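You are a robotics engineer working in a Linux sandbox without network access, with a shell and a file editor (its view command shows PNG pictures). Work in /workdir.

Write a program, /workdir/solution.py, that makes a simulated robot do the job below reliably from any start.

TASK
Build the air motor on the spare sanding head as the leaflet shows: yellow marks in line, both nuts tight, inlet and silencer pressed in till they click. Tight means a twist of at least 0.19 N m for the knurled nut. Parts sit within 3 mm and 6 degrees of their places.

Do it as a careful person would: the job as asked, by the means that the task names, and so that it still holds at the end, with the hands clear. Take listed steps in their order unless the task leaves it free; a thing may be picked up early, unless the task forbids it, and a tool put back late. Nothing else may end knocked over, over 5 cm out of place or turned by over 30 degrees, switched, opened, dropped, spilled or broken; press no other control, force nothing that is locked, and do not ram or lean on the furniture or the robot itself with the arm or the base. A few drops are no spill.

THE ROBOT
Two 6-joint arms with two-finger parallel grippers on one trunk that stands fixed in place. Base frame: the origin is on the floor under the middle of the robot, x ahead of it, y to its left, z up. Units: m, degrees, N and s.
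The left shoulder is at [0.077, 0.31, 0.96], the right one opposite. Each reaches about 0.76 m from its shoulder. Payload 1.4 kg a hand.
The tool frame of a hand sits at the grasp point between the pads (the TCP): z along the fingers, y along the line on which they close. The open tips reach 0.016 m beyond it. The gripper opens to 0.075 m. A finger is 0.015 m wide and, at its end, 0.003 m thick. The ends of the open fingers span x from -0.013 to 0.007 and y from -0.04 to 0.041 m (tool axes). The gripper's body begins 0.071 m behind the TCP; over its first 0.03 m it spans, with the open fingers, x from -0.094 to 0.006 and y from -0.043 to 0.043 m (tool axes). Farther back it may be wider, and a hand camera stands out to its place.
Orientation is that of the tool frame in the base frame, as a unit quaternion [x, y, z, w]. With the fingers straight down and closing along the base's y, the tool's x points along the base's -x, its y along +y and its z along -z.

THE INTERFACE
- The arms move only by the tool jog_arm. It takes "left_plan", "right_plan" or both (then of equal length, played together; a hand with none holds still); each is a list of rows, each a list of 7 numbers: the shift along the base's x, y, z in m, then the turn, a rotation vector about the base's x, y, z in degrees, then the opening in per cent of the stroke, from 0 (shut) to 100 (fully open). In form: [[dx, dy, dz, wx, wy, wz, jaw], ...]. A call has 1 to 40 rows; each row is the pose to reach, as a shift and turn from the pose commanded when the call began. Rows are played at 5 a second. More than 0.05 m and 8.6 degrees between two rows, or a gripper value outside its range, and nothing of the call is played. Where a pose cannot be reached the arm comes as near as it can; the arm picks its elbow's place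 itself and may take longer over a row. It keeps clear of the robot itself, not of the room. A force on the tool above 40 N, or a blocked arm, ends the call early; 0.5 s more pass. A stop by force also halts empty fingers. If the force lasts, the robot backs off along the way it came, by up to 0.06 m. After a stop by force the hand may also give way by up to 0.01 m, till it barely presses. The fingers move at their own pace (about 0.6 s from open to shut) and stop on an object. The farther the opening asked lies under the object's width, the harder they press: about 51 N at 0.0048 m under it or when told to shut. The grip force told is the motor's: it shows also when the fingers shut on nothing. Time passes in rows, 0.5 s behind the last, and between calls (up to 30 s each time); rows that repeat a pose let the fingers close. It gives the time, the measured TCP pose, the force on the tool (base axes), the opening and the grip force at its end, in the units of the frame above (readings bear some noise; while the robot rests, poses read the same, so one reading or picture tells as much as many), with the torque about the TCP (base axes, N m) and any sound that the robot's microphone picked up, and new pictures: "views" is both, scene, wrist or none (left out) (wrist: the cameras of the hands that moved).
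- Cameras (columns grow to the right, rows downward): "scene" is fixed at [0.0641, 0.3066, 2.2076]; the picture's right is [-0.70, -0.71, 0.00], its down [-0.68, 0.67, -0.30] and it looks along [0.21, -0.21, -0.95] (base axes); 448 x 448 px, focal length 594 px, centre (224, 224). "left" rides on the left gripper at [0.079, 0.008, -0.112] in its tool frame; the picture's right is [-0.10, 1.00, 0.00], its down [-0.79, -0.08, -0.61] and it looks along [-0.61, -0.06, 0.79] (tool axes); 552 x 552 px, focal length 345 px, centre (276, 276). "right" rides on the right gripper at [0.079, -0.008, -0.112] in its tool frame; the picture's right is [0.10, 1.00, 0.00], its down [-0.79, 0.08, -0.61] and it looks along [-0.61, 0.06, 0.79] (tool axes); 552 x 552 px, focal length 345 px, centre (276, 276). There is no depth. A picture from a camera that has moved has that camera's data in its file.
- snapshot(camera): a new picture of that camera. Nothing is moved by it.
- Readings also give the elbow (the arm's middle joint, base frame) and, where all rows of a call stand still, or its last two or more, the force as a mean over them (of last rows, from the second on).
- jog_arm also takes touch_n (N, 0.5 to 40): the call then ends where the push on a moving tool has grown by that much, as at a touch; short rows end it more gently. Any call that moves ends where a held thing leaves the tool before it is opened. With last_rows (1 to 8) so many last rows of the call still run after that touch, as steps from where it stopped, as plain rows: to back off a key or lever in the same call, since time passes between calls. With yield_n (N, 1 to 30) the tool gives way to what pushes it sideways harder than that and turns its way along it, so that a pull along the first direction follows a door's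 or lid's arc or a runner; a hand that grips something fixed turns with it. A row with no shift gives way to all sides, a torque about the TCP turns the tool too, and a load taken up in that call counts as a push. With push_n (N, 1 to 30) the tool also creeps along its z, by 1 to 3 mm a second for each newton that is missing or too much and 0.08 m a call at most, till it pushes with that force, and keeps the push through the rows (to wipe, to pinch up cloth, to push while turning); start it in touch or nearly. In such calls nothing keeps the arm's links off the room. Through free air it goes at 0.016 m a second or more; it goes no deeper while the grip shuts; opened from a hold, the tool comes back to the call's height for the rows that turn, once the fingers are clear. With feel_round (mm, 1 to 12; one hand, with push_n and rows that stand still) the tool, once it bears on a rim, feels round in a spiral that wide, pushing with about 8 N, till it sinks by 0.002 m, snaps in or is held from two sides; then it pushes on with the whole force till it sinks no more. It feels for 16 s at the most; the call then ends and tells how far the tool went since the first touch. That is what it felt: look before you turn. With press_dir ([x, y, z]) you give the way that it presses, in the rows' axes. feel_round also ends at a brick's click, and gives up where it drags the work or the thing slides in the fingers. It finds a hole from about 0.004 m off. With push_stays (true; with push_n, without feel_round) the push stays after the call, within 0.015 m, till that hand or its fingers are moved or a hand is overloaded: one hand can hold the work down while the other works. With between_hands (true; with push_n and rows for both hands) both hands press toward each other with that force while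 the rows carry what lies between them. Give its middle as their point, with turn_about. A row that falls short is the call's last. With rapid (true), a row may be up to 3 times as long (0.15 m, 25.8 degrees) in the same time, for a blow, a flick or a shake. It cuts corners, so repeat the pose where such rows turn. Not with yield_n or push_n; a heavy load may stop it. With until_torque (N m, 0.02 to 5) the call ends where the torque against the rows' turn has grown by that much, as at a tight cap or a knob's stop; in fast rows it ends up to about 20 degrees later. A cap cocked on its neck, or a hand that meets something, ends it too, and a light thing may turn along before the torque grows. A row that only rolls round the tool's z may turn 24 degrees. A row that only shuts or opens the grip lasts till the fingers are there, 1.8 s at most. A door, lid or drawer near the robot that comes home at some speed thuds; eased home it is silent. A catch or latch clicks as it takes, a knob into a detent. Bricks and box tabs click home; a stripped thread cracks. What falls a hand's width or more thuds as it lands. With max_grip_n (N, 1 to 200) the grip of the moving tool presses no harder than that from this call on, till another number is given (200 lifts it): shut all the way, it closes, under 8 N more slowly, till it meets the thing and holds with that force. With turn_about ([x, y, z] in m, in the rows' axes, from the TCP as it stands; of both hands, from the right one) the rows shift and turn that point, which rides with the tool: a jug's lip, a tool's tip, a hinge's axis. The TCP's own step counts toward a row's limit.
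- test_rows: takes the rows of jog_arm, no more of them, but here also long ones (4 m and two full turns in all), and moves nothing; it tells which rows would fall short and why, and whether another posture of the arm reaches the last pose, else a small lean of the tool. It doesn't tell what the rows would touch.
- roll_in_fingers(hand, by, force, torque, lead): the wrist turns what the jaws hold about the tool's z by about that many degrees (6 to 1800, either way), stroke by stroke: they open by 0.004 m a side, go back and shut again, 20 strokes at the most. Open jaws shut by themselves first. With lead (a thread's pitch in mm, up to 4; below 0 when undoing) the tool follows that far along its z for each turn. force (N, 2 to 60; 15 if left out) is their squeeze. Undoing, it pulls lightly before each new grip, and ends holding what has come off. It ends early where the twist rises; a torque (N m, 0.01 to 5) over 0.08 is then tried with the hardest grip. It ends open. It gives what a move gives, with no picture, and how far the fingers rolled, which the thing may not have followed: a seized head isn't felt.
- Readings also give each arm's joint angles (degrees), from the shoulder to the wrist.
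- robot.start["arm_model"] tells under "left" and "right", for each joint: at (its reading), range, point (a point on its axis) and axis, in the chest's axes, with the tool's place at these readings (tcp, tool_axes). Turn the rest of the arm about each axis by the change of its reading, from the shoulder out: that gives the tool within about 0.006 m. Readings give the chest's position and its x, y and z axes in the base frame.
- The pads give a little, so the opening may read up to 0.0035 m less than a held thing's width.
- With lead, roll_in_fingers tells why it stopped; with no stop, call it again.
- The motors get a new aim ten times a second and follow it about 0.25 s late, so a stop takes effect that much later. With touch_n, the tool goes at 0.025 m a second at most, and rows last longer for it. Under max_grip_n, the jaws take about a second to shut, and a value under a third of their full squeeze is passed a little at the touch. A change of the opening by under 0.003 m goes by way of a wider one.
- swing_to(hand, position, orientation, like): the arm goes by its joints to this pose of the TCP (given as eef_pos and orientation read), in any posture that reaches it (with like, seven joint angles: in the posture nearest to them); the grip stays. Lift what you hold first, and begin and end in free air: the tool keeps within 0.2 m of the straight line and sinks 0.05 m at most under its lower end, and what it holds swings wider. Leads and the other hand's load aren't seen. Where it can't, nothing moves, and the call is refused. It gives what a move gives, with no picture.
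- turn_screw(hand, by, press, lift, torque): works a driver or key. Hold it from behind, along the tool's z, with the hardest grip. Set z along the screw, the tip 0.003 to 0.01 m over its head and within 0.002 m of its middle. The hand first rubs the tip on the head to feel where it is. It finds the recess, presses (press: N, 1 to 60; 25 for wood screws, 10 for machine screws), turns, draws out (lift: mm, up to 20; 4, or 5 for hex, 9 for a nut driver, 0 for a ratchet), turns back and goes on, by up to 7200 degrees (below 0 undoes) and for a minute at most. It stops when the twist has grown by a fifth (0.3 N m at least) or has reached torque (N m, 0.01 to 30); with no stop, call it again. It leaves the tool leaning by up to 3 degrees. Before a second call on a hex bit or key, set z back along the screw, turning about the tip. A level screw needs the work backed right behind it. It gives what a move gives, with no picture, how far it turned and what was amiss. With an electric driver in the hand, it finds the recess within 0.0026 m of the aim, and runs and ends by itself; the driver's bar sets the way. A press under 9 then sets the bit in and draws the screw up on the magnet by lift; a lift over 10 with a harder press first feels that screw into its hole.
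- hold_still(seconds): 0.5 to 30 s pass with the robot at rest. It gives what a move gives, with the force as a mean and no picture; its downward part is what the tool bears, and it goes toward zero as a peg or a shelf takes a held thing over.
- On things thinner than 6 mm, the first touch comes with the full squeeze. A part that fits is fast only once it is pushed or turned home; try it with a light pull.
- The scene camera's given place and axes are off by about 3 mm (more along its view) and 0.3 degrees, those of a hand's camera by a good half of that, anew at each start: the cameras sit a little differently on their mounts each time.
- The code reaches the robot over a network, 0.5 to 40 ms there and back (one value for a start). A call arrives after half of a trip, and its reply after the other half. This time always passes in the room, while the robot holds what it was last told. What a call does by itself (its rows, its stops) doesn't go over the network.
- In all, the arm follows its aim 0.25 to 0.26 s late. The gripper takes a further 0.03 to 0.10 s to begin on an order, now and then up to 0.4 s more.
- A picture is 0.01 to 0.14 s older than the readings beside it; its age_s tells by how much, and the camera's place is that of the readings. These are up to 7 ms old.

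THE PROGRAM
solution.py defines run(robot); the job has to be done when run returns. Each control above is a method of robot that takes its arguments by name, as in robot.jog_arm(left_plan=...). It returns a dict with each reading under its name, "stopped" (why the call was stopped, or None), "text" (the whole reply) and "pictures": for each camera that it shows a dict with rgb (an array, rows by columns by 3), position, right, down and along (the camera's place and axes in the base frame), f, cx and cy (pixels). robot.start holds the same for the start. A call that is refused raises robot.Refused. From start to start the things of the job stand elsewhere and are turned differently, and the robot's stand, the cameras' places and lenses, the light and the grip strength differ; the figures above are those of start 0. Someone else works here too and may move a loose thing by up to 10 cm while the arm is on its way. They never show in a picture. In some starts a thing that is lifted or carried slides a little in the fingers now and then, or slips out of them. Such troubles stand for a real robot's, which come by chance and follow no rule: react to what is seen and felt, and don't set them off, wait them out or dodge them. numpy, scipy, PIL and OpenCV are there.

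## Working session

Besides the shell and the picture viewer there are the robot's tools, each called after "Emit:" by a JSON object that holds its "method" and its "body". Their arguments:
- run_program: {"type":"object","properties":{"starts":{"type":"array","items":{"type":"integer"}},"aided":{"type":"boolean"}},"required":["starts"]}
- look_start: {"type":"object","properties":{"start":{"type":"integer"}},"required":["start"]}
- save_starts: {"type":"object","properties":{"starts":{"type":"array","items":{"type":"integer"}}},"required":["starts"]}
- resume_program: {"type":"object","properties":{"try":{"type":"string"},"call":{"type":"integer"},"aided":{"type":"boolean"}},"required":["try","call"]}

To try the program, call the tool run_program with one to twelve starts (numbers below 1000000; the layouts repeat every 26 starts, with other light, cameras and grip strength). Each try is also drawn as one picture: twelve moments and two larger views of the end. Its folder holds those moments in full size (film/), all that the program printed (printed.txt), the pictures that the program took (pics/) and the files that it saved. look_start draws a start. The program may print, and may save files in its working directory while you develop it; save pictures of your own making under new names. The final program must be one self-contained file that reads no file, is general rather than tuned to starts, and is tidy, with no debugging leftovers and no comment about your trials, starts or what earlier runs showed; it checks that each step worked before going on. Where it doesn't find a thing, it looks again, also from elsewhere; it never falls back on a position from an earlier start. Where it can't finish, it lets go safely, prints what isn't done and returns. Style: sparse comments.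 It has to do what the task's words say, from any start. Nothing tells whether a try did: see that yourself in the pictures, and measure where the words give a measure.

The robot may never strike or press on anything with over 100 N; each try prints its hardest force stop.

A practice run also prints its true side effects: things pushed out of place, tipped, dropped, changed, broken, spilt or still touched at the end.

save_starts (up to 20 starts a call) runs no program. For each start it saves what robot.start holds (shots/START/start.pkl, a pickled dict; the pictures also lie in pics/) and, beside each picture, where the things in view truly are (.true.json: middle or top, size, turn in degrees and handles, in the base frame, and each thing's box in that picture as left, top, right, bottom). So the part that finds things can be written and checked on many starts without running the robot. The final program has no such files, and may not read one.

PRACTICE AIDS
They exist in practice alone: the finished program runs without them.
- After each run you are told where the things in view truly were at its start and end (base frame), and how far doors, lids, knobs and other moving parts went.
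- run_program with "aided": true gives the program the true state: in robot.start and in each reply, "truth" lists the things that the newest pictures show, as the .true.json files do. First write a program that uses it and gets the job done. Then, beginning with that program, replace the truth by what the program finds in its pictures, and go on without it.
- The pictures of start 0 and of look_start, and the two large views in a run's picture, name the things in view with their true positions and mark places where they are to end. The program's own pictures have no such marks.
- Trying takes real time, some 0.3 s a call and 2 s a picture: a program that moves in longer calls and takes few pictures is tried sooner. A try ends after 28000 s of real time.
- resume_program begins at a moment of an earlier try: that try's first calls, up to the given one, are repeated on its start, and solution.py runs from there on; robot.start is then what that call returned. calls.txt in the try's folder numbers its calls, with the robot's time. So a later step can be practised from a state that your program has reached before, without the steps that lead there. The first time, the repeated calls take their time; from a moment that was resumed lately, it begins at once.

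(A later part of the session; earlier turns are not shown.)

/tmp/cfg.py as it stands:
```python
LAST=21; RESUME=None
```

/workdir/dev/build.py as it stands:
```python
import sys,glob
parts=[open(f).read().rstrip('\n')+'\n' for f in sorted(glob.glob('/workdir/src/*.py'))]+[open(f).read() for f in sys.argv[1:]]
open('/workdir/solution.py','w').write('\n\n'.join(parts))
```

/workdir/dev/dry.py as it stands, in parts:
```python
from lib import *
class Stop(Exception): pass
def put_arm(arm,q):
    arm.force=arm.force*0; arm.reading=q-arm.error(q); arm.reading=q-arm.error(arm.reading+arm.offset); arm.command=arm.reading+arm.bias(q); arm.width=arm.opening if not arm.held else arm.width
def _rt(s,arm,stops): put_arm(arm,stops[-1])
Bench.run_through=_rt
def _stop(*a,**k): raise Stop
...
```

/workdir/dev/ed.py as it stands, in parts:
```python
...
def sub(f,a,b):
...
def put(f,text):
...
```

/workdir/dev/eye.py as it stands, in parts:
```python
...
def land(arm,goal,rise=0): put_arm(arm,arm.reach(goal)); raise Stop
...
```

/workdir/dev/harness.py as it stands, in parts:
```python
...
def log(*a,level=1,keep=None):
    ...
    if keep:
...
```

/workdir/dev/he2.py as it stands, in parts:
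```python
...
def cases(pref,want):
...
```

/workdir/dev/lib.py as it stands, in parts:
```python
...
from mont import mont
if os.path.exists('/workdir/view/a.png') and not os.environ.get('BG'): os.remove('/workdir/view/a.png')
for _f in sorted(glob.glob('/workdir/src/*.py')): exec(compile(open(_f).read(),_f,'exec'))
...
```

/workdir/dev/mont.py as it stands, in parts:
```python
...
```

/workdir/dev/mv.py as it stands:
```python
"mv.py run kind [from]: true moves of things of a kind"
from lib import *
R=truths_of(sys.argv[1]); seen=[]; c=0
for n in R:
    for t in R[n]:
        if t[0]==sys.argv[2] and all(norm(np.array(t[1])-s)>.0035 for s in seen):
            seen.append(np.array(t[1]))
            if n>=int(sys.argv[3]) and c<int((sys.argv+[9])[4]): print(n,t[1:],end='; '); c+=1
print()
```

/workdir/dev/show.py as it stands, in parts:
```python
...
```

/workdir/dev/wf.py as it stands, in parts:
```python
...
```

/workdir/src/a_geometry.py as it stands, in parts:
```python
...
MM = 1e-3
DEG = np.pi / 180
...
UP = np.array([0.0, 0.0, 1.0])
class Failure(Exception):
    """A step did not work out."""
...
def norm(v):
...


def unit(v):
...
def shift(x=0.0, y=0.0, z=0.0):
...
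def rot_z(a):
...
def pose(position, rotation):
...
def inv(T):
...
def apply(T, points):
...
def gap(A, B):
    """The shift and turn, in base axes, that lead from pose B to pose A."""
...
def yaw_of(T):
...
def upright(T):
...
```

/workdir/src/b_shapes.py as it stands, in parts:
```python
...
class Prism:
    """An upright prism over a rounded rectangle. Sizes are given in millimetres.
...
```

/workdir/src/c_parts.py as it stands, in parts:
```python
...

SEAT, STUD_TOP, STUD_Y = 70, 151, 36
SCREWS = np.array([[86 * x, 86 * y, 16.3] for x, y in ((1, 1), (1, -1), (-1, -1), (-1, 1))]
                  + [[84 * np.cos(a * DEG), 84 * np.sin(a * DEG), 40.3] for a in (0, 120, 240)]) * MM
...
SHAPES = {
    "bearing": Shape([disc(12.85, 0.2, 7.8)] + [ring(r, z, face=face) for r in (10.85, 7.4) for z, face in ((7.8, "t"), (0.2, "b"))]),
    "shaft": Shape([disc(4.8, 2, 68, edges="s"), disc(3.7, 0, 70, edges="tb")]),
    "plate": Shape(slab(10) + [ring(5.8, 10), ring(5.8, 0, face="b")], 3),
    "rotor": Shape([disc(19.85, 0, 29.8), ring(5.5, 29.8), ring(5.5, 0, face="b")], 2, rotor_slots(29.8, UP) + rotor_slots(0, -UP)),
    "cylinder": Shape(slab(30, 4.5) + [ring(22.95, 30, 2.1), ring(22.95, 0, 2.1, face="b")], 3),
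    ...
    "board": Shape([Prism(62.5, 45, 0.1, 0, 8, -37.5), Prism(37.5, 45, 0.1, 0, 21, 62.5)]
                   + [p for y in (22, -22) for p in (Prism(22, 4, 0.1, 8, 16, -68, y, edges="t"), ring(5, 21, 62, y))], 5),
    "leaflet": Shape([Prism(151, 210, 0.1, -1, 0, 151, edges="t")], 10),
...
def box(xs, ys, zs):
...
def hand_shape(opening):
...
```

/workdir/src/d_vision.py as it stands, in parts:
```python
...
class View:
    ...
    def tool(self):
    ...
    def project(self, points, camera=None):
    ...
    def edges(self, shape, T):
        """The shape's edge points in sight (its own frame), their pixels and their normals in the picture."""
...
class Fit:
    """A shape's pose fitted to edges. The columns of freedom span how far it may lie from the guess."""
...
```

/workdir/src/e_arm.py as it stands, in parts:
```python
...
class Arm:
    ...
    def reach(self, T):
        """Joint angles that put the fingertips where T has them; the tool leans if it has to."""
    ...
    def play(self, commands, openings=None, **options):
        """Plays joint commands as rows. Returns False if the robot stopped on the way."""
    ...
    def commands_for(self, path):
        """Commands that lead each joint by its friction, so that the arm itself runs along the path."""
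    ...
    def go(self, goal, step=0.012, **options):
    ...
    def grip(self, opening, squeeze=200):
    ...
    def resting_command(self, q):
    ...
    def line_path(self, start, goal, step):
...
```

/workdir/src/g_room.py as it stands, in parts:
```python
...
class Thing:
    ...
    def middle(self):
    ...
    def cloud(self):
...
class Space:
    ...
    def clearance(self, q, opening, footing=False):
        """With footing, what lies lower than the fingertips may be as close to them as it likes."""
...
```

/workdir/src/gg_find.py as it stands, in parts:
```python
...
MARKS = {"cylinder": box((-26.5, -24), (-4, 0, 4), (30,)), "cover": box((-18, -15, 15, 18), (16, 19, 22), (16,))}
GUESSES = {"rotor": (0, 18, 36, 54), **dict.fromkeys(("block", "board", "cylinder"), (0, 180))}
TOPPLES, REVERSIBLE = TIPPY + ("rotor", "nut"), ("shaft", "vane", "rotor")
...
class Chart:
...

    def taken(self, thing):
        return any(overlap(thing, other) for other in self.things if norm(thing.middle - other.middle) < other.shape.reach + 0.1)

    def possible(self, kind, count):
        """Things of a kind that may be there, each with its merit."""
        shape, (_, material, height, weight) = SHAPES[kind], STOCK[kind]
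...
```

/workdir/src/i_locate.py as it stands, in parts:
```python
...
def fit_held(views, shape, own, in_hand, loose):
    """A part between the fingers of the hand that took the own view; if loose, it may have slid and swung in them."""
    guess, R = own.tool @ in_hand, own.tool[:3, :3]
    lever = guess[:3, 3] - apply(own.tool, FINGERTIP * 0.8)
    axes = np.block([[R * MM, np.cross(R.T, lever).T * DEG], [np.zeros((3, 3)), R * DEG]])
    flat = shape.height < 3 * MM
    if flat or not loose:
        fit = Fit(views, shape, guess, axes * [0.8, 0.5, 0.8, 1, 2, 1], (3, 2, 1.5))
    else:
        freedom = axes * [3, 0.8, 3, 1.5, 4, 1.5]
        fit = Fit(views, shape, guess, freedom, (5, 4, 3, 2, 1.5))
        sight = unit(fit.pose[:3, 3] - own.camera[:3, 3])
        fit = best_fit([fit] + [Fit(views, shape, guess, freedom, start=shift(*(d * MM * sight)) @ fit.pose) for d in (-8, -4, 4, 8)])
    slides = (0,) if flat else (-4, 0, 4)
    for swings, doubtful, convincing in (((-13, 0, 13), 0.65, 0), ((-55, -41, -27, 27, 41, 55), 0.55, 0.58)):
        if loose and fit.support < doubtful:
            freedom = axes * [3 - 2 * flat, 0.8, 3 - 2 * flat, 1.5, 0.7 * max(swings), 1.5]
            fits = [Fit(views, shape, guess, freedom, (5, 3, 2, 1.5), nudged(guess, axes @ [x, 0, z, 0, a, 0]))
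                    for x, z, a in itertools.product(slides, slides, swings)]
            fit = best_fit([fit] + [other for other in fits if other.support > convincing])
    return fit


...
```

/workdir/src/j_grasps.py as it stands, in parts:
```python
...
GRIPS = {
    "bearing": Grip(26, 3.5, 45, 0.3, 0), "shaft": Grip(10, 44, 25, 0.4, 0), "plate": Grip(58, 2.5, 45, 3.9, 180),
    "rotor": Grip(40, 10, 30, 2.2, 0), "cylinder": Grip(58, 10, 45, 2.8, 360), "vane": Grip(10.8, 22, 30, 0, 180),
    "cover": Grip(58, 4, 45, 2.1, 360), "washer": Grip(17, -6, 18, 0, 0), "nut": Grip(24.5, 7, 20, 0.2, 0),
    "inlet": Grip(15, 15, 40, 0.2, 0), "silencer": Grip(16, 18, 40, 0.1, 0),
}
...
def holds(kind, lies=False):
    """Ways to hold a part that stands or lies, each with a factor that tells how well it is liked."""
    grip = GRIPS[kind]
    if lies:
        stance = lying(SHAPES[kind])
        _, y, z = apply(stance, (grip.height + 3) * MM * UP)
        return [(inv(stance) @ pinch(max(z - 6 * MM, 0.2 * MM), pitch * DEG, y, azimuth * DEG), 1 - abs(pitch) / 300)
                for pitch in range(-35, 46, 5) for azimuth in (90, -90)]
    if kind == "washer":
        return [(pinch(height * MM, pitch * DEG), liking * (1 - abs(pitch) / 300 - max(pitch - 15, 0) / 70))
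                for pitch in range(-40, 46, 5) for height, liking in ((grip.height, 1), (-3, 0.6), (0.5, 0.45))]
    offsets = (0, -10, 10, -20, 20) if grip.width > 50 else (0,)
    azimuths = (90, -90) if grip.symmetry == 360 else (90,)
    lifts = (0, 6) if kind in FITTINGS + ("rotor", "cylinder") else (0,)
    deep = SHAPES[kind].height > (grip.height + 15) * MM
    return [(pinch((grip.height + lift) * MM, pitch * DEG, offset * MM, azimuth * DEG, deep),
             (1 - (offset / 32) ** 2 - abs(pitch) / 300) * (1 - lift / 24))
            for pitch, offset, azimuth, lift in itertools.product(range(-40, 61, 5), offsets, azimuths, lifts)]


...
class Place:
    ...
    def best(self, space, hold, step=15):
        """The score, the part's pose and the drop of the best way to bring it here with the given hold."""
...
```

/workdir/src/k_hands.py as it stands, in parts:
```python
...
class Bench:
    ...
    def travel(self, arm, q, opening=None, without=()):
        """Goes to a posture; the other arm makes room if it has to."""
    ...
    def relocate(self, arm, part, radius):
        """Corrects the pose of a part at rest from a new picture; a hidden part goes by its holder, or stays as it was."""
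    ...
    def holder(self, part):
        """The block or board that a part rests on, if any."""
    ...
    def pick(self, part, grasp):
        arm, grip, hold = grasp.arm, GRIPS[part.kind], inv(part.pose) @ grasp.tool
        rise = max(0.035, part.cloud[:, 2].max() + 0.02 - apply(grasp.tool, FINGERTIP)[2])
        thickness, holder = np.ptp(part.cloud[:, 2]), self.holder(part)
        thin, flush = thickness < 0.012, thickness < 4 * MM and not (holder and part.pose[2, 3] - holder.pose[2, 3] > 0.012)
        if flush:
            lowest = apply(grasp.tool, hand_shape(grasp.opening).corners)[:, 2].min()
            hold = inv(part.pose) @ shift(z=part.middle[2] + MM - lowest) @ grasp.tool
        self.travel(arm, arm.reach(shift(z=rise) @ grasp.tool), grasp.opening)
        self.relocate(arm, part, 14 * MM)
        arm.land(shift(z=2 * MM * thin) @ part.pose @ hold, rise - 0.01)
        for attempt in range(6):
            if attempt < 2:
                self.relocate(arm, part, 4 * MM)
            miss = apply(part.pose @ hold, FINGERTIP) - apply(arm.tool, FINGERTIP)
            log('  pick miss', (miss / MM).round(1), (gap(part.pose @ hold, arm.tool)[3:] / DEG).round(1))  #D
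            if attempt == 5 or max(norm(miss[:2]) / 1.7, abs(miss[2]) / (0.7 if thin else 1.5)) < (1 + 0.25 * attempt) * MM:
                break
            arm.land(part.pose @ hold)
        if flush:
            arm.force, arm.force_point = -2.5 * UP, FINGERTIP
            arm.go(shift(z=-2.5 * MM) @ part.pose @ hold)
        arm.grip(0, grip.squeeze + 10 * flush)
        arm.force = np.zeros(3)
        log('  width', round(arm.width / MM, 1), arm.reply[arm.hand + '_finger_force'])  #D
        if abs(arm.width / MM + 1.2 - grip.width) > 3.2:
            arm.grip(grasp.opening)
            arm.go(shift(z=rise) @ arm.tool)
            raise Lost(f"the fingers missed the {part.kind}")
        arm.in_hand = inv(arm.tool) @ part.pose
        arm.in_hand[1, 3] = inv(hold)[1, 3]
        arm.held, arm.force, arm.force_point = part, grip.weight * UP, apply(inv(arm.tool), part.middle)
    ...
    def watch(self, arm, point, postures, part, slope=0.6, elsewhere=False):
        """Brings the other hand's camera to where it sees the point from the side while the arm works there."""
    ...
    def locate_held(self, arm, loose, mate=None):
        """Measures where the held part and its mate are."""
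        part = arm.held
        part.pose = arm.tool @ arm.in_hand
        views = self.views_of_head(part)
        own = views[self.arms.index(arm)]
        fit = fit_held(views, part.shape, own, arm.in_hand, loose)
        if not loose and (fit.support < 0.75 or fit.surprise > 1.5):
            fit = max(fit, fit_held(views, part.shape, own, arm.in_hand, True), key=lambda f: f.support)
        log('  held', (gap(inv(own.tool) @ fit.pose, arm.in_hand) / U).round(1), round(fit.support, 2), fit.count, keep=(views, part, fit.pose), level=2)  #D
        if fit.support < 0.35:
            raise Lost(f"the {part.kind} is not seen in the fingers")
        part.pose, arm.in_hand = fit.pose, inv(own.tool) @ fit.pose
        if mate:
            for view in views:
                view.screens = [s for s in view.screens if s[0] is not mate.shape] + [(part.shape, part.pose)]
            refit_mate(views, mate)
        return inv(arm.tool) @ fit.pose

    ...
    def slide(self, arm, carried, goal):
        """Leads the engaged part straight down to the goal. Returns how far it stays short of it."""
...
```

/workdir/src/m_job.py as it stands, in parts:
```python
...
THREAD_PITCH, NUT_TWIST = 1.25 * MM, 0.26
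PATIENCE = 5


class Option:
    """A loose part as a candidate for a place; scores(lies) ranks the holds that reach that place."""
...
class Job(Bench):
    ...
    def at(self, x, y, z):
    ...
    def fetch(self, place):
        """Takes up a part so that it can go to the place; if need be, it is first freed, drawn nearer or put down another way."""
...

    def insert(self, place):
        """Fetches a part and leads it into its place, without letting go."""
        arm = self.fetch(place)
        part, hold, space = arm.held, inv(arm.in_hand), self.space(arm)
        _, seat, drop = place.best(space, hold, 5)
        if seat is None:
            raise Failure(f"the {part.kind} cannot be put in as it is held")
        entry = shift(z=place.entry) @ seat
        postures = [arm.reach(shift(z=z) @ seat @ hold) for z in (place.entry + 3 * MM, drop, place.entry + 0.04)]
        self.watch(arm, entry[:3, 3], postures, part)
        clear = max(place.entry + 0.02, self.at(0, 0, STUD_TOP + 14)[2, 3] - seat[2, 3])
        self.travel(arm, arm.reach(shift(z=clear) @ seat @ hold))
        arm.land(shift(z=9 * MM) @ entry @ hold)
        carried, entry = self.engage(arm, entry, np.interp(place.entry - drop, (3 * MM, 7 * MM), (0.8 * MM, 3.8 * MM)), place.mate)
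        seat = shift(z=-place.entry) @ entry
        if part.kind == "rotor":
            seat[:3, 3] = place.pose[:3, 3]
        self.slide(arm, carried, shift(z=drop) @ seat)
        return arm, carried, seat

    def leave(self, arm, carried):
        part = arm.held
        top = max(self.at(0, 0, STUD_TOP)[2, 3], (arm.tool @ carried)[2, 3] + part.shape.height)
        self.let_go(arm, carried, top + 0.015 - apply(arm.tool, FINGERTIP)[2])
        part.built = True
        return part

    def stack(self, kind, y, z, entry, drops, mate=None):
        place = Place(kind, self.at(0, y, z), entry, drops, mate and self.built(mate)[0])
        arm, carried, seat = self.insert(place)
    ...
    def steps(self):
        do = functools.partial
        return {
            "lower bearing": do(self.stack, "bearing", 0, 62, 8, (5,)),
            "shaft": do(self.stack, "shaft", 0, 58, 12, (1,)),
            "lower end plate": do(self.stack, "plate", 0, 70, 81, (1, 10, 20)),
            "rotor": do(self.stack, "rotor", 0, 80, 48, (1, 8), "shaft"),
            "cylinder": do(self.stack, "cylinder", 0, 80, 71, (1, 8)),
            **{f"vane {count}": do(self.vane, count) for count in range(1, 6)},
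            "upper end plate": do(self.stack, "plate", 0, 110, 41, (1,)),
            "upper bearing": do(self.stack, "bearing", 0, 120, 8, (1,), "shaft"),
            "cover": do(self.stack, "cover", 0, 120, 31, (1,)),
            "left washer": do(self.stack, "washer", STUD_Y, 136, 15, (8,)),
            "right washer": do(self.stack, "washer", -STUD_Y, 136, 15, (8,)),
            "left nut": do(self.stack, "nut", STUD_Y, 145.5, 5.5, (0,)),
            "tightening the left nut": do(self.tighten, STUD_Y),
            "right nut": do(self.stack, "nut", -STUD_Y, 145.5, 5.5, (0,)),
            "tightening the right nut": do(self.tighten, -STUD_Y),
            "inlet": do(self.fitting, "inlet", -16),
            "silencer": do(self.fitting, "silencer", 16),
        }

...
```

```bash
cd /workdir/dev; sed -i 's/own,ih)/own,ih[0])/' wf.py; python3 wf.py
```

```text
48 677 0.74 [-3.9  0.3  0.3] | 0.83 41 [-2.5  0.2 -0. ] 1 0.7 [7, 34]
48 680 0.63 [-3.2  0.   0.5] | 0.72 54 [-5.5  0.2  1. ] 1 0.6 [19, 35]
48 684 0.67 [-3.9  0.2  0.5] | 0.8 40 [-1.9  0.   0. ] 1 0.7 [6, 34]
48 688 0.69 [-4.4 -0.4  1. ] | 0.63 50 [-5.2 -0.2  2.1] 1 0.7 [15, 35]
48 692 0.82 [-4.4  0.   1.4] | 0.77 40 [-3.9  0.1  1.2] 4 0.8 [6, 34]
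48 696 0.64 [-5.4 -0.4  1.3] | 0.55 28 [-4.9 -0.   1.8] 2 1.9 [1, 26]
48 756 0.68 [ 2.7 -0.6  1.4] | 0.66 47 [ 2.5 -0.7  1.4] 1 0.5 [13, 34]
48 902 0.69 [ 0.2 -0.2 -0.5] | 0.74 58 [-1.  -0.1 -0. ] 1 0.5 [21, 37]
48 905 0.78 [-0.5 -0.3 -0.5] | 0.87 53 [-0.6 -0.3 -0.4] 3 0.5 [17, 36]
48 909 0.74 [-0.2  0.  -0.2] | 0.72 41 [1.2 0.1 0.9] 1 0.5 [12, 29]
53 639 0.65 [ 1.1 -0.4 -0.2] | 0.8 62 [-2.1 -0.3 -0.1] 2 0.5 [26, 36]
53 642 0.57 [ 1.1 -0.8  0.4] | 0.73 45 [-1.1 -0.7  0.5] 1 0.7 [18, 26]
53 661 0.9 [-1.4 -0.8  0.3] | 0.88 48 [-1.2 -0.8  0.2] 0 0.5 [12, 36]
53 664 0.75 [-0.4 -0.8  0.3] | 0.89 38 [ 0.2 -0.8 -0.1] 0 0.6 [7, 31]
56 584 0.71 [-2.3 -0.   0.7] | 0.69 53 [-4.  -0.   0.7] 1 0.6 [14, 39]
56 691 0.62 [ 2.6 -0.2 -1.5] | 0.71 44 [ 3.1 -0.3 -0. ] 2 0.6 [8, 36]
58 468 0.87 [-2.1 -0.1  1.1] | 0.89 54 [-1.8 -0.1  0.9] 1 0.5 [18, 36]
58 471 0.77 [-2.   0.2  1.1] | 0.91 51 [-0.6  0.2 -0.1] 1 0.5 [15, 36]
58 475 0.82 [-1.2 -0.4  1. ] | 0.9 50 [-0.9 -0.4  0.9] 4 0.6 [14, 36]
58 479 0.79 [-0.4 -0.1  0.7] | 0.89 36 [ 1.2 -0.1 -1. ] 1 0.6 [8, 28]
58 497 0.73 [-0.3  0.  -0.4] | 0.83 52 [-0.5  0.2 -0.1] 0 0.7 [17, 35]
58 501 0.84 [-0.3 -0.3 -0.6] | 0.85 44 [-0.1 -0.3 -0.8] 0 0.7 [15, 30]
66 644 0.57 [-0.1 -0.3  0.7] | 0.56 55 [ 0.2 -0.2 -0.8] 0 0.6 [19, 36]
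66 938 0.67 [ 0.8 -0.1 -0.1] | 0.79 43 [ 2.7 -0.3 -0.7] 0 0.6 [8, 36]
66 941 0.89 [ 0.4  0.8 -0.5] | 0.88 41 [ 0.3  0.7 -0.4] 1 0.5 [12, 26]
70 524 0.77 [-0.9 -0.3  1. ] | 0.8 68 [-1.1 -0.3  1.5] 0 0.4 [33, 35]
70 527 0.84 [-1.2 -0.1  1.1] | 0.55 68 [-0.1 -0.6 -0.2] 2 0.6 [33, 35]
70 546 0.91 [-0.2  0.4  0.8] | 0.91 66 [-0.8  0.5  1.9] 1 0.5 [32, 34]
70 549 0.69 [-0.5 -0.6  0.7] | 0.77 68 [ 0.1 -0.6 -0.9] 2 0.5 [34, 34]
73 959 0.65 [ 0.4 -0.4  0.1] | 0.8 49 [-1.3 -0.1  0.3] 0 0.5 [11, 35]
73 963 0.66 [ 0.7 -0.1 -0.2] | 0.85 33 [ 0.6 -0.  -0.2] 2 0.5 [6, 25]
73 984 0.77 [-1.1  0.3 -0.2] | 0.82 49 [-0.6  0.3 -0.6] 1 0.5 [10, 38]
73 987 0.81 [-0.4 -0.5  0.2] | 0.77 45 [ 0.1 -0.3  1.1] 0 0.6 [14, 29]
75 583 0.8 [-0.6 -0.3 -0.1] | 0.92 49 [-0.8 -0.1 -0.5] 0 0.5 [14, 34]
75 587 0.84 [-0.5 -0.5 -0.4] | 0.89 37 [-0.7 -0.5 -0.1] 3 0.6 [12, 25]
75 605 0.76 [-0.9 -0.3  1.2] | 0.84 44 [-1.  -0.2 -0. ] 4 0.7 [8, 36]
75 608 0.74 [-0.5 -1.1  0.6] | 0.77 39 [-0.4 -1.1  0.5] 0 0.8 [9, 30]
76 529 0.77 [-3.7  0.3  0.2] | 0.79 53 [-3.9  0.3  0.2] 1 0.4 [17, 36]
76 532 0.68 [-6.3 -0.2  1.2] | 0.51 57 [-6.1 -0.   0.7] 1 0.6 [21, 36]
77 535 0.89 [-3.9 -0.7  1.4] | 0.92 48 [-3.8 -0.6  1.3] 0 0.9 [13, 36]
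77 592 0.55 [-0.6 -0.5  0.1] | 0.74 51 [-2.2 -0.4  0.3] 1 0.9 [16, 37]
77 698 0.65 [ 1.8 -0.8 -1.5] | 0.71 58 [ 0.1 -0.7  0.2] 3 1.1 [18, 38]
77 702 0.65 [ 0.5 -0.4 -0.3] | 0.38 36 [ 0.8 -0.4 -1.8] 2 1.0 [12, 24]
77 720 0.68 [-1.3 -1.1  0.5] | 0.74 47 [-2.5 -1.1  1. ] 1 1.3 [12, 35]
77 724 0.73 [ 0.1 -1.2 -0.1] | 0.75 48 [ 0.3 -1.2 -0.3] 2 0.8 [13, 35]
80 543 0.69 [-1.6  0.1 -0.1] | 0.7 41 [-0.7  0.  -0.4] 1 1.0 [5, 36]
80 546 0.65 [-1.1  0.5  0.3] | 0.77 40 [-1.1  0.5  0.3] 2 0.9 [5, 36]
80 550 0.73 [-1.5 -0.4  0.1] | 0.77 40 [-0.2 -0.4 -0.4] 1 1.0 [0, 36]
80 554 0.89 [-0.9  0.1 -0. ] | 0.9 29 [-1.1  0.   0. ] 0 0.8 [5, 22]
80 573 0.86 [-0.1  0.3 -0.2] | 0.86 35 [-0.2  0.3 -0.2] 1 1.9 [0, 35]
80 576 0.77 [-0.6  0.3 -0. ] | 0.74 25 [-0.5  0.3 -0.1] 1 1.9 [0, 25]
[1.86055271 0.41406786 0.67088911] [1.95475132 0.4101179  0.79454817]
```

```bash
cd /workdir/dev; sed -n 10,18p lib.py; cat > wv.py <<'EOF'
from he2 import *
want={('48',677),('76',529),('77',535),('56',584)}
rows=[]
for run,n,s,k,own,true in cases('035','washer'):
    if (run[9:],n) in want:
        views,kind,T0,T,ih,H=k
        Tt=shift(*(true-apply(T,.9*MM*UP)))@T
        ims=[]
        for v in views:
            c=v.project(true[None])[0]; r=int(.022*v.focal/norm(true-v.camera[:3,3]))
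            x0,y0=int(c[0]-r),int(c[1]-r); sc=300/(2*r)
            M=np.array([[sc,0,-x0*sc],[0,sc,-y0*sc]])
            im=cv2.warpAffine((255*(v.rgb/255)**.7).astype(np.uint8),M,(300,300),flags=cv2.INTER_CUBIC)
            o=im.copy()
            for TT,col in((T,(255,0,0)),(Tt,(0,255,0))):
                for p in v.edges(SHAPES[kind],TT)[1]: cv2.circle(o,tuple(np.round((p-[x0,y0])*sc).astype(int)),1,col,-1)
            ims+=[im,o]
        rows.append(np.hstack(ims))
cv2.imwrite('/workdir/view/a.png',np.vstack(rows)[...,::-1])
EOF
python3 wv.py
```

```text
def overlay(view,items,size=400,pad=1.25,gamma=.7,box=None):
    px=[view.edges(s,T)[1] for s,T in items]; a=px[0] if len(px[0]) else view.project(items[0][1][None,:3,3])
    c=(a.max(0)+a.min(0))/2; r=max((a.max(0)-a.min(0)).max()/2*pad,14)
    if box is not None: c,r=np.array(box[:2],float),box[2]
    k=size/(2*r); M=np.array([[-k,0,size/2+k*c[0]],[0,-k,size/2+k*c[1]]])
    im=cv2.warpAffine((255*(view.rgb[...,::-1]/255.)**gamma).astype('u1'),M,(size,size),flags=cv2.INTER_CUBIC)
    for a,col in zip(px,[(0,0,255),(0,255,255),(255,0,255),(255,255,0)]*9):
        for u in a: cv2.circle(im,tuple(np.round((M@np.r_[u,1])*16).astype(int)),14,col,-1,cv2.LINE_AA,4)
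    return im
```

View /workdir/view/a.png

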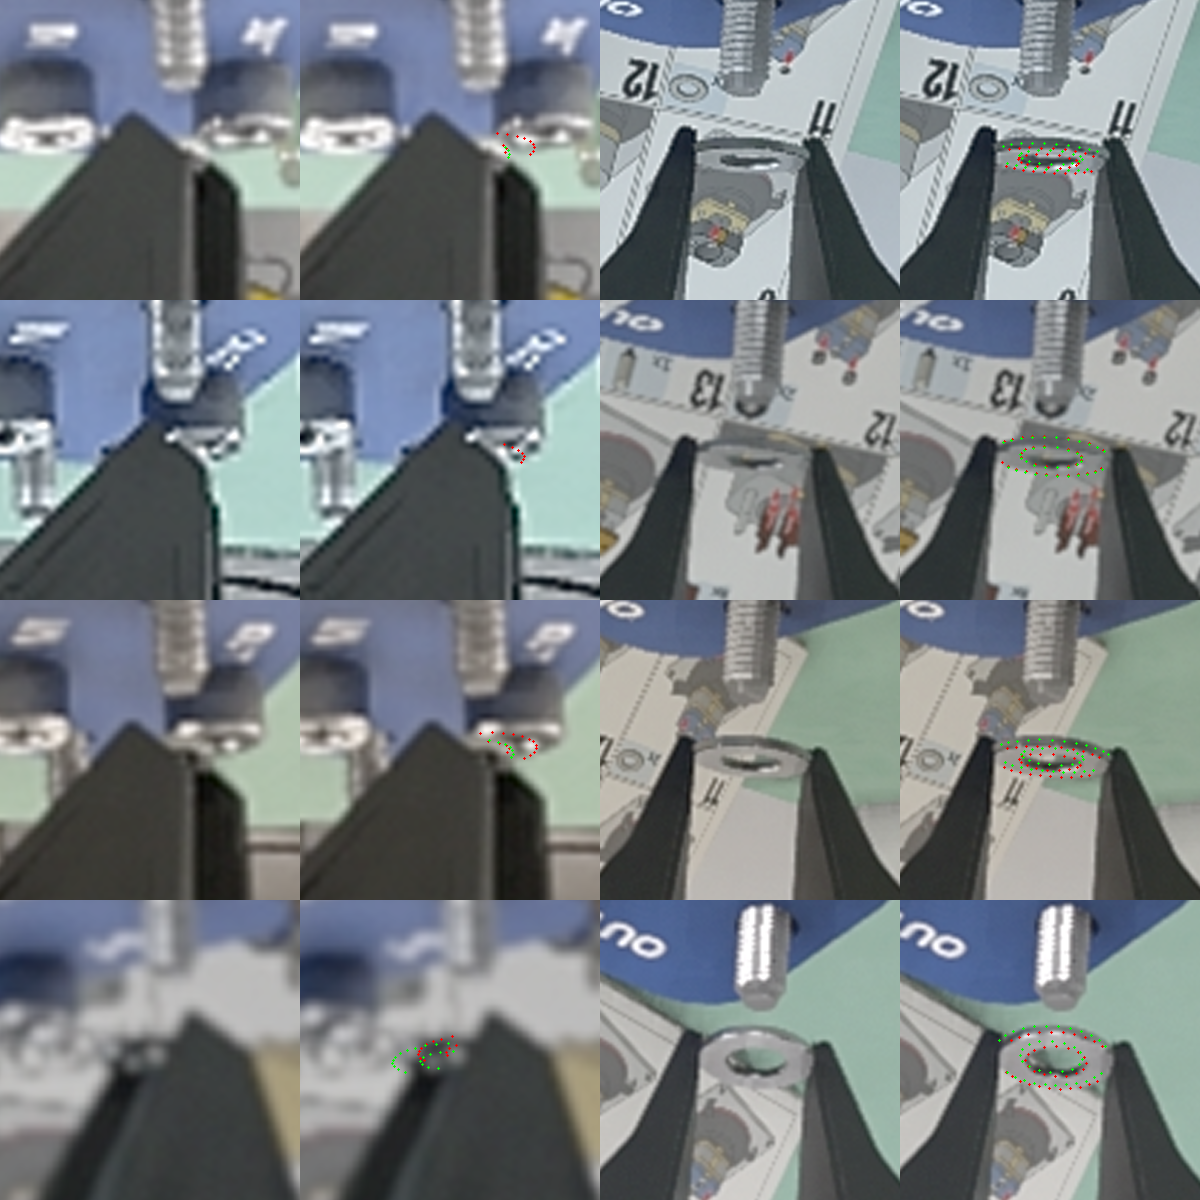

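```bash
cd /workdir/dev; python3 mv.py 035_start66 washer 925 12; python3 mv.py 035_start56 washer 570 12; ./st 035_start56 13 1 | head -30; python3 eye.py 035 13 14 2>&1 | tail -26
```

```text
933 ([0.548, -0.286, 0.797], [0.796, 0.797], -80.0); 935 ([0.537, 0.086, 0.912], [0.912, 0.913], -24.0); 939 ([0.539, 0.084, 0.88], [0.879, 0.881], -25.0); 943 ([0.54, 0.084, 0.861], [0.86, 0.862], -24.0); 
579 ([0.615, -0.222, 0.795], [0.794, 0.796], -76.0); 581 ([0.534, 0.036, 0.913], [0.912, 0.914], -59.0); 582 ([0.536, 0.032, 0.9], [0.899, 0.901], -59.0); 585 ([0.539, 0.032, 0.894], [0.892, 0.896], -59.0); 586 ([0.541, 0.03, 0.884], [0.873, 0.895], 15.0); 686 ([0.627, -0.265, 0.798], [0.796, 0.799], -63.0); 688 ([0.538, 0.038, 0.914], [0.912, 0.915], -30.0); 689 ([0.541, 0.034, 0.903], [0.902, 0.905], -31.0); 693 ([0.536, 0.036, 0.885], [0.874, 0.896], 42.0); 889 ([0.542, 0.029, 0.908], [0.897, 0.92], 17.0); 889 ([0.536, 0.037, 0.909], [0.898, 0.92], 51.0); 890 ([0.634, -0.014, 0.792], [0.782, 0.801], 61.0); 
571 STEP 13 843 None
571 FETCH washer [.615 -.221 .756] right 1.78 pitch 45
575 pick miss [1.7 -.4 -.4] [.7 -.1 -.2]
577 pick miss [.1 -1.2 -.7] [.1 -.1 .2]
578 width 16.4 12.2
584 engage [1.8 .9 -7.4 -2.3 4.8 0]
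586 STOP stopped in row 20 (right hand): the held thing left the tool; the commanded pose is now the measured one []
588 TROUBLE the washer slipped out of the fingers
627 STOCK missing ['washer'] []
677 STOCK missing [] []
677 FETCH washer [.624 -.264 .756] right 1.78 pitch 45
681 pick miss [-.3 -.4 -2.5] [-.1 .8 -.3]
683 pick miss [2.2 1.8 -1.7] [1. 0 .1]
684 pick miss [-.2 -1.2 .1] [-.1 .2 -.6]
685 width 15.3 13.7
691 engage [1.1 1.5 -12.6 4. -4.9 0]
693 STOP stopped in row 34 (right hand): the held thing left the tool; the commanded pose is now the measured one []
695 TROUBLE the washer slipped out of the fingers
734 STOCK missing ['washer'] [('washer', .71, 0)]
784 STOCK missing [] [('washer', .71, 0), ('washer', .68, 0)]
784 FETCH washer [.452 -.088 .75] left 1.66 pitch 40
788 pick miss [1.7 -.3 -2.3] [.3 0 .2]
790 TROUBLE the washer is not where it was
826 STOCK missing ['washer'] [('washer', .71, 0)]
876 STOCK missing [] [('washer', .76, 0)]
876 FETCH washer [.521 0 .886] left 1.81 pitch 40
880 pick miss [1.8 .8 -3.] [0 .3 .3]
882 pick miss [1.5 .7 2.1] [.1 .2 .1]
883 pick miss [.1 1.6 -1.8] [.3 .1 -.1]
884 pick miss [.7 -1.3 1.4] [.3 -.1 .1]
42
48 13:r1.0 p40 h-6 vis0.3 ang63 | 14:r1.3 p35 h-6 vis0.3 ang50 |
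53 13:r1.4 p30 h-6 vis0.4 ang64 | 14:r1.7 p20 h-6 vis0.3 ang63 |
56 13:r1.1 p40 h-6 vis0.3 ang63 |
58 13:r1.8 p-20 h-6 vis0.0 ang75 | 14:r1.9 p-5 h-6 vis0.0 ang89 |
66 13:r0.9 p45 h-6 vis0.4 ang55 |
70 13:r1.4 p-10 h-6 vis0.0 ang83 | 14:r1.2 p-10 h-3 vis0.4 ang85 |
73 13:r1.7 p25 h-6 vis0.3 ang59 | 14:r1.8 p20 h-6 vis0.4 ang52 |
75 13:r1.7 p20 h-6 vis0.3 ang53 | 14:r1.9 p15 h-6 vis0.4 ang55 |
76 13:l1.5 p25 h-6 vis0.3 ang58 |
77 13:r1.5 p25 h-6 vis0.3 ang57 | 14:r1.5 p-10 h-6 vis0.8 ang82 |
80 13:r1.1 p40 h-6 vis0.2 ang81 | 14:r1.3 p35 h-6 vis0.3 ang47 |
```

```bash
cd /workdir/dev; cat ed.py; cat main.py; cat mk.py; cat > /tmp/e1.py <<'EOF'
import sys; sys.path.insert(0,'/workdir/dev')
from ed import *
sub('k','''        thickness, holder = np.ptp(part.cloud[:, 2]), self.holder(part)
        thin, flush = thickness < 0.012, thickness < 4 * MM and not (holder and part.pose[2, 3] - holder.pose[2, 3] > 0.012)
        if flush:
            lowest = apply(grasp.tool, hand_shape(grasp.opening).corners)[:, 2].min()
            hold = inv(part.pose) @ shift(z=part.middle[2] + MM - lowest) @ grasp.tool
''','''        thickness, holder, tips = np.ptp(part.cloud[:, 2]), self.holder(part), hand_shape(grasp.opening).corners
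        on_rib = bool(holder) and holder.kind == "board" and 0.012 < part.pose[2, 3] - holder.pose[2, 3] < 0.019

        def over_ground(tool):
            return apply(tool, tips)[:, 2].min() - part.cloud[:, 2].min() + RIB * MM * on_rib

        thin, flush = thickness < 0.012, thickness < 4 * MM and abs(over_ground(grasp.tool)) < 3 * MM
        if flush:
            hold = inv(part.pose) @ shift(z=2.2 * MM - over_ground(grasp.tool)) @ grasp.tool
''')
sub('k','''abs(miss[2]) / (0.7 if thin else 1.5))''','''abs(miss[2]) / (0.7 if thin and not flush else 1.5))''')
sub('k','''            arm.go(shift(z=-2.5 * MM) @ part.pose @ hold)
        arm.grip(0, grip.squeeze + 10 * flush)
''','''            arm.go(shift(z=-4 * MM) @ part.pose @ hold, 2 * MM)
            log('  touch', round(over_ground(arm.tool) / MM, 1), unit(sight).round(2))  #D
            part.pose = shift(*(unit(sight) * np.clip(over_ground(arm.tool) / unit(sight)[2], -5 * MM, 5 * MM))) @ part.pose
        arm.grip(0, grip.squeeze + 10 * flush)
''')
sub('k','''                self.relocate(arm, part, 4 * MM)
''','''                self.relocate(arm, part, 4 * MM)
                sight = part.middle - apply(arm.tool, arm.mount[:3, 3])
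''')
sub('c','SEAT, STUD_TOP, STUD_Y = 70, 151, 36','SEAT, STUD_TOP, STUD_Y, RIB = 70, 151, 36, 8')
sub('c','Prism(22, 4, 0.1, 8, 16, -68','Prism(22, 4, 0.1, 8, 8 + RIB, -68')
sub('j','((grip.height, 1), (-3, 0.6), (0.5, 0.45))','((grip.height, 1), (0.5, 0.4))')
EOF
python3 /tmp/e1.py; sed -n 1,173p ../src/g_room.py | sed -n '/class Space/,/def route/p'
```

```text
import re
def sub(f,a,b):
    f='/workdir/'+(f if '/' in f else __import__('glob').glob(f'/workdir/src/{f}_*')[0][9:]); s=open(f).read(); assert s.count(a)==1,(f,s.count(a),a); open(f,'w').write(s.replace(a,b))
def put(f,text):
    "replaces the def/class whose header begins text (same indent), or appends it"
    f=__import__('glob').glob(f'/workdir/src/{f}_*')[0]; s=open(f).read(); text=text.strip('\n')+'\n'
    ind,kind,name=re.match(r'( *)(def|class) (\w+)',text).groups()
    ms=list(re.finditer(rf'^{ind}{kind} {name}\b.*\n(?:\n*{ind} +.*\n)*',s,re.M)); assert len(ms)<2,name
    s=s[:ms[0].start()]+text+s[ms[0].end():] if ms else s.rstrip('\n')+('\n\n' if ind else '\n\n\n')+text
    open(f,'w').write(s)
def cut(f,name):
    f=__import__('glob').glob(f'/workdir/src/{f}_*')[0]; s=open(f).read()
    m=re.search(rf'\n*^( *)(?:def|class) {name}\b.*\n(?:\n*\1 +.*\n)*',s,re.M); open(f,'w').write(s[:m.start()]+'\n'+s[m.end():])
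import traceback
def run(robot):
    global ROBOT,JOB
    if RESUME:
        JOB,first=pickle.load(open(RESUME[START] if len(RESUME)>1 else [*RESUME.values()][0],'rb')); ROBOT=Counted(robot,JOB.arms[0].robot.n)
        for a in JOB.arms: a.robot=ROBOT; a.__dict__.setdefault('berth',0)
        for t in JOB.things: t.shape.__dict__.setdefault('tint',None)
    else:
        ROBOT=Counted(robot); JOB=Job(ROBOT); JOB.survey(); first=0
    t0=time.time()
    try:
        if 'experiment' in globals(): return experiment(JOB)
        for i,step in list(enumerate([*JOB.steps().values(),lambda:0]))[first:LAST+1]:
            pickle.dump((JOB,i),open(f'ck{i}_{ROBOT.n}.pkl','wb'))
            if i<LAST: log("STEP",i,round(time.time()-t0),ROBOT.last.get("time_s") if "last" in ROBOT.__dict__ else 0,level=0); JOB.carry_out(step)
    except Exception as e:
        print('step',locals().get('i'),ROBOT.n,''.join(traceback.format_exc().splitlines(True)[-(1 if isinstance(e,Failure) else 5):])); log(traceback.format_exc())
    if LAST>20: JOB.stand_back()
    print('real',round(time.time()-t0),'cpu',round(time.process_time()),'calls',ROBOT.n)
"mk.py [last step] [run-folder step] [extra.py]: builds a development solution.py"
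import sys,glob,subprocess
a=[x for x in sys.argv[1:] if not x.endswith('.py')]; last=int(a[0]) if a else 99; res=None
if len(a)>1: res={int(r.split('start')[1]):glob.glob(f'/workdir/runs/{r}/ck{k}_*.pkl')[0] for r,k in zip(a[1::2],a[2::2])}; print(*res.values())
open('/tmp/cfg.py','w').write(f'LAST={last}; RESUME={res!r}\n')
subprocess.run(['python3','/workdir/dev/build.py','/workdir/dev/harness.py','/tmp/cfg.py','/workdir/dev/main.py']+[x for x in sys.argv[1:] if x.endswith('.py')])
class Space:
    """What one arm must keep clear of. Clearances are ratios: 1 is just enough for comfort, 0 is a touch."""

    def __init__(self, arm, things, walls, other_postures):
        self.arm, self.walls, other = arm, walls, arm.other
        self.cloud = np.vstack([thing.guard for thing in things])
        self.tree = cKDTree(self.cloud, balanced_tree=False)
        self.focus, self.nearby = np.zeros(3), None
        self.other_centres, self.other_radii = np.zeros((1, 3)), np.zeros(1)
        for q in other_postures:
            T, centres, radii = arm_balls(other, q)
            fingers, finger_radii = finger_balls(T, max(other.opening, other.width))
            self.other_centres = np.vstack([self.other_centres, centres, fingers])
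            self.other_radii = np.r_[self.other_radii, np.r_[radii, finger_radii] + arm.berth]

    def near(self, point):
        if norm(point - self.focus) > 0.03:
            self.focus, self.nearby = point, self.cloud[self.tree.query_ball_point(point, 0.19)]
        return self.nearby

    def clearance(self, q, opening, footing=False):
        """With footing, what lies lower than the fingertips may be as close to them as it likes."""
        T, centres, radii = arm_balls(self.arm, q)
        hand = hand_shape(opening)
        corners = apply(T, hand.corners)
        room = min((centres[:, 2] - radii).min(), corners[hand.corners[:, 2] < 0, 2].min() + 4 * MM) - TABLE_Z
        if room < 0:
            return room / (9 * MM)
        room = min(room, (self.tree.query(centres, distance_upper_bound=0.09)[0] - radii).min())
        fingers, finger_radii = finger_balls(T, opening)
        own = np.vstack([centres[:8], fingers])
        room = min(room, norm(own[:, None] - [arm_base(self.arm.hand), centres[-1]]).min() - 0.1)
        if own[:, 0].min() < 0.27:
            room = min(room, room_from_beam(forward(self.arm.hand, q - self.arm.offset), hand))
        centres, radii = np.vstack([centres, fingers]), np.r_[radii, finger_radii]
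        room = min(room, (centres[:, :2] @ self.walls[:, :2].T + self.walls[:, 2] - radii[:, None]).min(),
                   (norm(centres[:, None] - self.other_centres) - radii[:, None] - self.other_radii).min() - 18 * MM)
        ratio = min(room / (9 * MM), 4.0)
        if ratio < 0:
            return ratio
        points = self.near(T[:3, 3])
        local = (points - T[:3, 3]) @ T[:3, :3]
        close = (np.abs(local - [-0.044, 0, -0.042]) < [0.07, 0.045 + max(opening / 2, 0.02), 0.08]).all(1)
        if footing:
            close &= (points[:, 2] > corners[hand.corners[:, 2] > 0, 2].min() - 0.2 * MM) | (local[:, 2] < -0.02)
        local = local[close]
        if len(local):
            ratio = min(ratio, (hand.distance(local) / (1.2 * MM + 0.035 * norm(local - FINGERTIP))).min())
        return ratio

    def comfort(self, T, opening):
        """How good a tool pose is for working in, by reach and clearance; 0 or less is impossible."""
        q = self.arm.inverse(T)
        margin = self.arm.margin(q) / DEG
        if margin < 0:
            return -1.0
        clear = self.clearance(q, opening, footing=True)
        steady = np.interp(q[2] / DEG, (35, 50, 62, 75), (0.45, 0.62, 0.88, 1))
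        sight = apply(T, np.linspace(0.7 * FINGERTIP, self.arm.mount[:3, 3], 20)[3:-2])
        steady *= np.interp(self.tree.query(sight, distance_upper_bound=0.012)[0].min(), (4 * MM, 9 * MM), (0.7, 1))
        return steady * min(clear, 0.7 + margin / 6, 2.0) * (1 - 0.15 * np.exp(-margin / 12) - 0.1 * np.exp(-max(clear, 0) / 2))

    def passage(self, q, opening):
        """The clearance on the move, which takes in the fingertips and what they hold."""
        T = self.arm.forward(q)
        points = apply(T, FINGERTIP + np.outer([-0.5, 0.5], [0, opening, 0]))
        if self.arm.held:
            points = np.vstack([points, apply(T @ self.arm.in_hand, self.arm.held.shape.cloud[::7])])
        room = min(self.tree.query(points, distance_upper_bound=0.04)[0].min(), points[:, 2].min() - TABLE_Z)
        return min(room / (9 * MM), self.clearance(q, opening))

    def route(self, start, goal, opening, leeway):
```

```bash
cd /workdir/dev; cat > /tmp/e2.py <<'EOF'
import sys; sys.path.insert(0,'/workdir/dev')
from ed import *
sub('k','abs(over_ground(grasp.tool)) < 3 * MM','abs(over_ground(grasp.tool)) < 4 * MM')
put('e','''
    def rub(self, goal, radius, push, way=1, roundness=1.0):
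        """Comes down on the goal and circles round it under a light push, so that a part finds its hole.

        With less roundness the circles get narrower along the line on which the fingers close.
        """
        commands, weight = self.commands_for(self.line_path(self.tool, goal, 2 * MM)), self.force
        self.force = weight - push * UP
        radii = radius * np.interp(np.arange(32), (0, 20, 28, 31), (0.3, 1, 0.6, 0))
        spiral = radii * np.exp(0.9j * way * np.arange(32) + 1j * radius / MM)
        across = unit(goal[:3, 1] * [1, 1, 0])
        moves = np.outer(spiral.real, np.cross(across, UP)) + np.outer(roundness * spiral.imag, across)
        commands += self.commands_for([self.reach(shift(*move) @ goal) for move in moves])
        self.way[:] = 0
        self.play(commands[:1] + commands + [self.resting_command(self.reach(goal))])
        self.force = weight
''')
sub('k','''        part.pose, arm.in_hand = fit.pose, inv(own.tool) @ fit.pose
''','''        part.pose, arm.in_hand = fit.pose, inv(own.tool) @ fit.pose
        part.doubt = np.sqrt(np.linalg.eigvalsh(fit.covariance[:3, :3]).max())
''')
put('k','''
    def engage(self, arm, goal, depth, mate, radii, doubt):
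        """Lines the held part up over the goal, where it first meets its counterpart, and rubs it in, once for each radius.

        Returns how the part is carried and the corrected goal; None if it stays out or its pose is in more doubt than that.
        """
        part = arm.held
        on_mate = inv(mate.pose) @ goal if mate else None
        if mate and mate.kind == "shaft":
            on_mate[:2, 3] = 0
        for attempt, radius in enumerate([*radii, None]):
            carried = self.locate_held(arm, attempt == 0, mate)
            if mate:
                goal = upright(mate.pose @ on_mate)
            if not GRIPS[part.kind].symmetry:
                goal = goal @ rot_z(yaw_of(inv(goal) @ part.pose))
            miss = gap(goal, part.pose)
            log(' engage', (miss / U).round(1), round(part.doubt / MM, 1))  #D
            if miss[2] > depth and norm(miss[:2]) < min(1.5 * MM + 1.2 * miss[2], 8 * MM):
                return carried, goal
            if norm(miss[3:]) > 10 * DEG and self.space(arm).clearance(arm.reach(goal @ inv(carried)), arm.width, footing=True) < 0.1:
                raise Failure(f"the {part.kind} has swung too far in the fingers")
            if not radius or part.doubt > doubt:
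                return None
            if attempt or norm(miss[3:]) > 1.5 * DEG or norm(miss[:2]) > 4 * MM:
                arm.land(shift(z=5 * MM) @ goal @ inv(carried))
            push, roundness = {"bearing": (1.3, 1), "washer": (1.8, 0.5)}.get(part.kind, (2.5, 1))
            arm.rub(goal @ inv(carried), radius * MM, push, (-1) ** attempt, roundness)
''')
put('m','''
    def insert(self, place):
        """Fetches a part and leads it into its place, without letting go; if that fails, the other hand watches from elsewhere."""
        arm = self.fetch(place)
        part, hold, space = arm.held, inv(arm.in_hand), self.space(arm)
        _, seat, drop = place.best(space, hold, 5)
        if seat is None:
            raise Failure(f"the {part.kind} cannot be put in as it is held")
        entry = shift(z=place.entry) @ seat
        on_mate = inv(place.mate.pose) @ entry if place.mate else entry
        postures = [arm.reach(shift(z=z) @ seat @ hold) for z in (place.entry + 3 * MM, drop, place.entry + 0.04)]
        clear = shift(z=max(place.entry + 0.02, self.at(0, 0, STUD_TOP + 14)[2, 3] - seat[2, 3])) @ seat @ hold
        depth = 4.2 * MM if part.kind == "washer" else np.interp(place.entry - drop, (3 * MM, 7 * MM), (0.8 * MM, 3.8 * MM))
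        for again, (radii, doubt) in enumerate(ROUNDS):
            self.watch(arm, entry[:3, 3], postures, part, elsewhere=again > 0)
            self.travel(arm, arm.reach(clear))
            arm.land(shift(z=9 * MM) @ entry @ inv(arm.in_hand))
            engaged = self.engage(arm, on_mate, depth, place.mate, radii, doubt * MM)
            if engaged:
                break
            arm.go(shift(z=clear[2, 3] - arm.tool[2, 3]) @ arm.tool)
        else:
            raise Failure(f"the {part.kind} did not go in")
        carried, seat = engaged[0], shift(z=-place.entry) @ engaged[1]
        if part.kind == "rotor":
            seat[:3, 3] = place.pose[:3, 3]
        self.slide(arm, carried, shift(z=drop) @ seat)
        return arm, carried, seat
''')
sub('k','''    def engage(self, arm, goal, depth, mate, radii, doubt):
        """Lines the held part up over the goal, where it first meets its counterpart, and rubs it in, once for each radius.

        Returns how the part is carried and the corrected goal; None if it stays out or its pose is in more doubt than that.
        """
        part = arm.held
        on_mate = inv(mate.pose) @ goal if mate else None
        if mate and mate.kind == "shaft":
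            on_mate[:2, 3] = 0
        for attempt, radius in enumerate([*radii, None]):
            carried = self.locate_held(arm, attempt == 0, mate)
            if mate:
                goal = upright(mate.pose @ on_mate)
''','''    def engage(self, arm, entry, depth, mate, radii, doubt):
        """Lines the held part up over the entry (given on the mate, if there is one) and rubs it in, once for each radius.

        Returns how the part is carried and where the entry is; None if the part stays out or its pose is in more doubt than that.
        """
        part = arm.held
        if mate and mate.kind == "shaft":
            entry = shift(*-entry[:2, 3]) @ entry
        for attempt, radius in enumerate([*radii, None]):
            carried = self.locate_held(arm, attempt == 0, mate)
            goal = upright(mate.pose @ entry) if mate else entry
''')
sub('m','PATIENCE = 5\n','''PATIENCE = 5
# Rounds of putting a part in: the radii of the rubs and the doubt about the part's pose that is put up with (mm).
ROUNDS = (((3.5, 4.5, 6, 5), 1.9), ((3.5, 4.5, 6, 7.5), 2.3), ((3.5, 4.5, 6, 5, 7.5), 9))
''')
sub('m','136, 15, (8,)),\n            "right washer"','136, 15, (9, 10.5)),\n            "right washer"')
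sub('m','-STUD_Y, 136, 15, (8,))','-STUD_Y, 136, 15, (9, 10.5))')
sub('gg','''    def taken(self, thing):
''','''    def taken(self, thing):
        for other in self.things if thing.kind == "washer" else ():
            if other.kind in LOOKALIKES and norm((apply(other.pose, LOOKALIKES[other.kind]) - thing.middle)[:, :2]).min() < 9 * MM:
                return True
''')
sub('gg','GUESSES = {','''# Round, bright spots that are no washers.
LOOKALIKES = {"head": SCREWS, "cover": box((-16, 16), (0,), (26.5,)), "bearing": box((0,), (0,), (8,))}
GUESSES = {''')
sub('i','''    if flat or not loose:
        fit = Fit(views, shape, guess, axes * [0.8, 0.5, 0.8, 1, 2, 1], (3, 2, 1.5))
''','''    if flat:
        axes[:3] = np.hstack([rot_z(yaw_of(own.tool @ rot_z(np.pi / 2)) + np.pi / 2)[:3, :3] * [1.5, 1, 0.6] * MM, np.zeros((3, 3))])
    if flat or not loose:
        fit = Fit(views, shape, guess, axes * [0.8, 0.5, 0.8, 1, 2, 1], (3, 2, 1.5))
''')
EOF
python3 /tmp/e2.py; grep -n "class Thing" -A32 ../src/g_room.py; python3 show.py 035_start58 509 754 792 910 size=300
```

```text
11:class Thing:
12-    def __init__(self, kind, T, shape=None, built=False):
13-        self.kind, self.pose, self.shape, self.built = kind, T, shape or SHAPES[kind], built
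14-
15-    @property
16-    def middle(self):
17-        return apply(self.pose, self.shape.height / 2 * UP)
18-
19-    @property
20-    def cloud(self):
21-        return apply(self.pose, self.shape.cloud)
22-
23-    @property
24-    def guard(self):
25-        """The cloud, made wider for a fitting that stands free, as a touch would tip it over."""
26-        wide = 1.6 if self.kind in FITTINGS and not self.built and not toppled(self.pose) else 1
27-        return apply(self.pose, self.shape.cloud * [wide, wide, 1])
28-
29-
30-def arm_balls(arm, q):
31-    """The tool's pose, and the centres and radii of balls that cover the arm from the palm back."""
32-    points, axes, T = chain(arm.hand, q)
33-    _, shoulder, elbow, wrist, knuckle, _ = points
34-    centres = np.vstack([apply(T, HAND_BALLS[:, :3] * [1, SIDE[arm.hand], 1]), knuckle + 0.03 * axes[4], knuckle + 0.062 * axes[4],
35-                         wrist + 0.05 * axes[4], wrist + np.outer([0, 0.2, 0.4, 0.6, 0.8, 1], elbow - wrist), (elbow + shoulder) / 2])
36-    return arm.base @ T, apply(arm.base, centres), np.r_[HAND_BALLS[:, 3], 0.036, 0.04, 0.03, np.full(7, 0.045)]
37-
38-
39-def finger_balls(T, opening):
40-    centres = FINGER_BALLS[:, :3] + [0, opening / 2, 0]
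41-    return apply(T, np.vstack([centres, centres * [1, -1, 1]])), np.tile(FINGER_BALLS[:, 3], 2)
42-
43-
```

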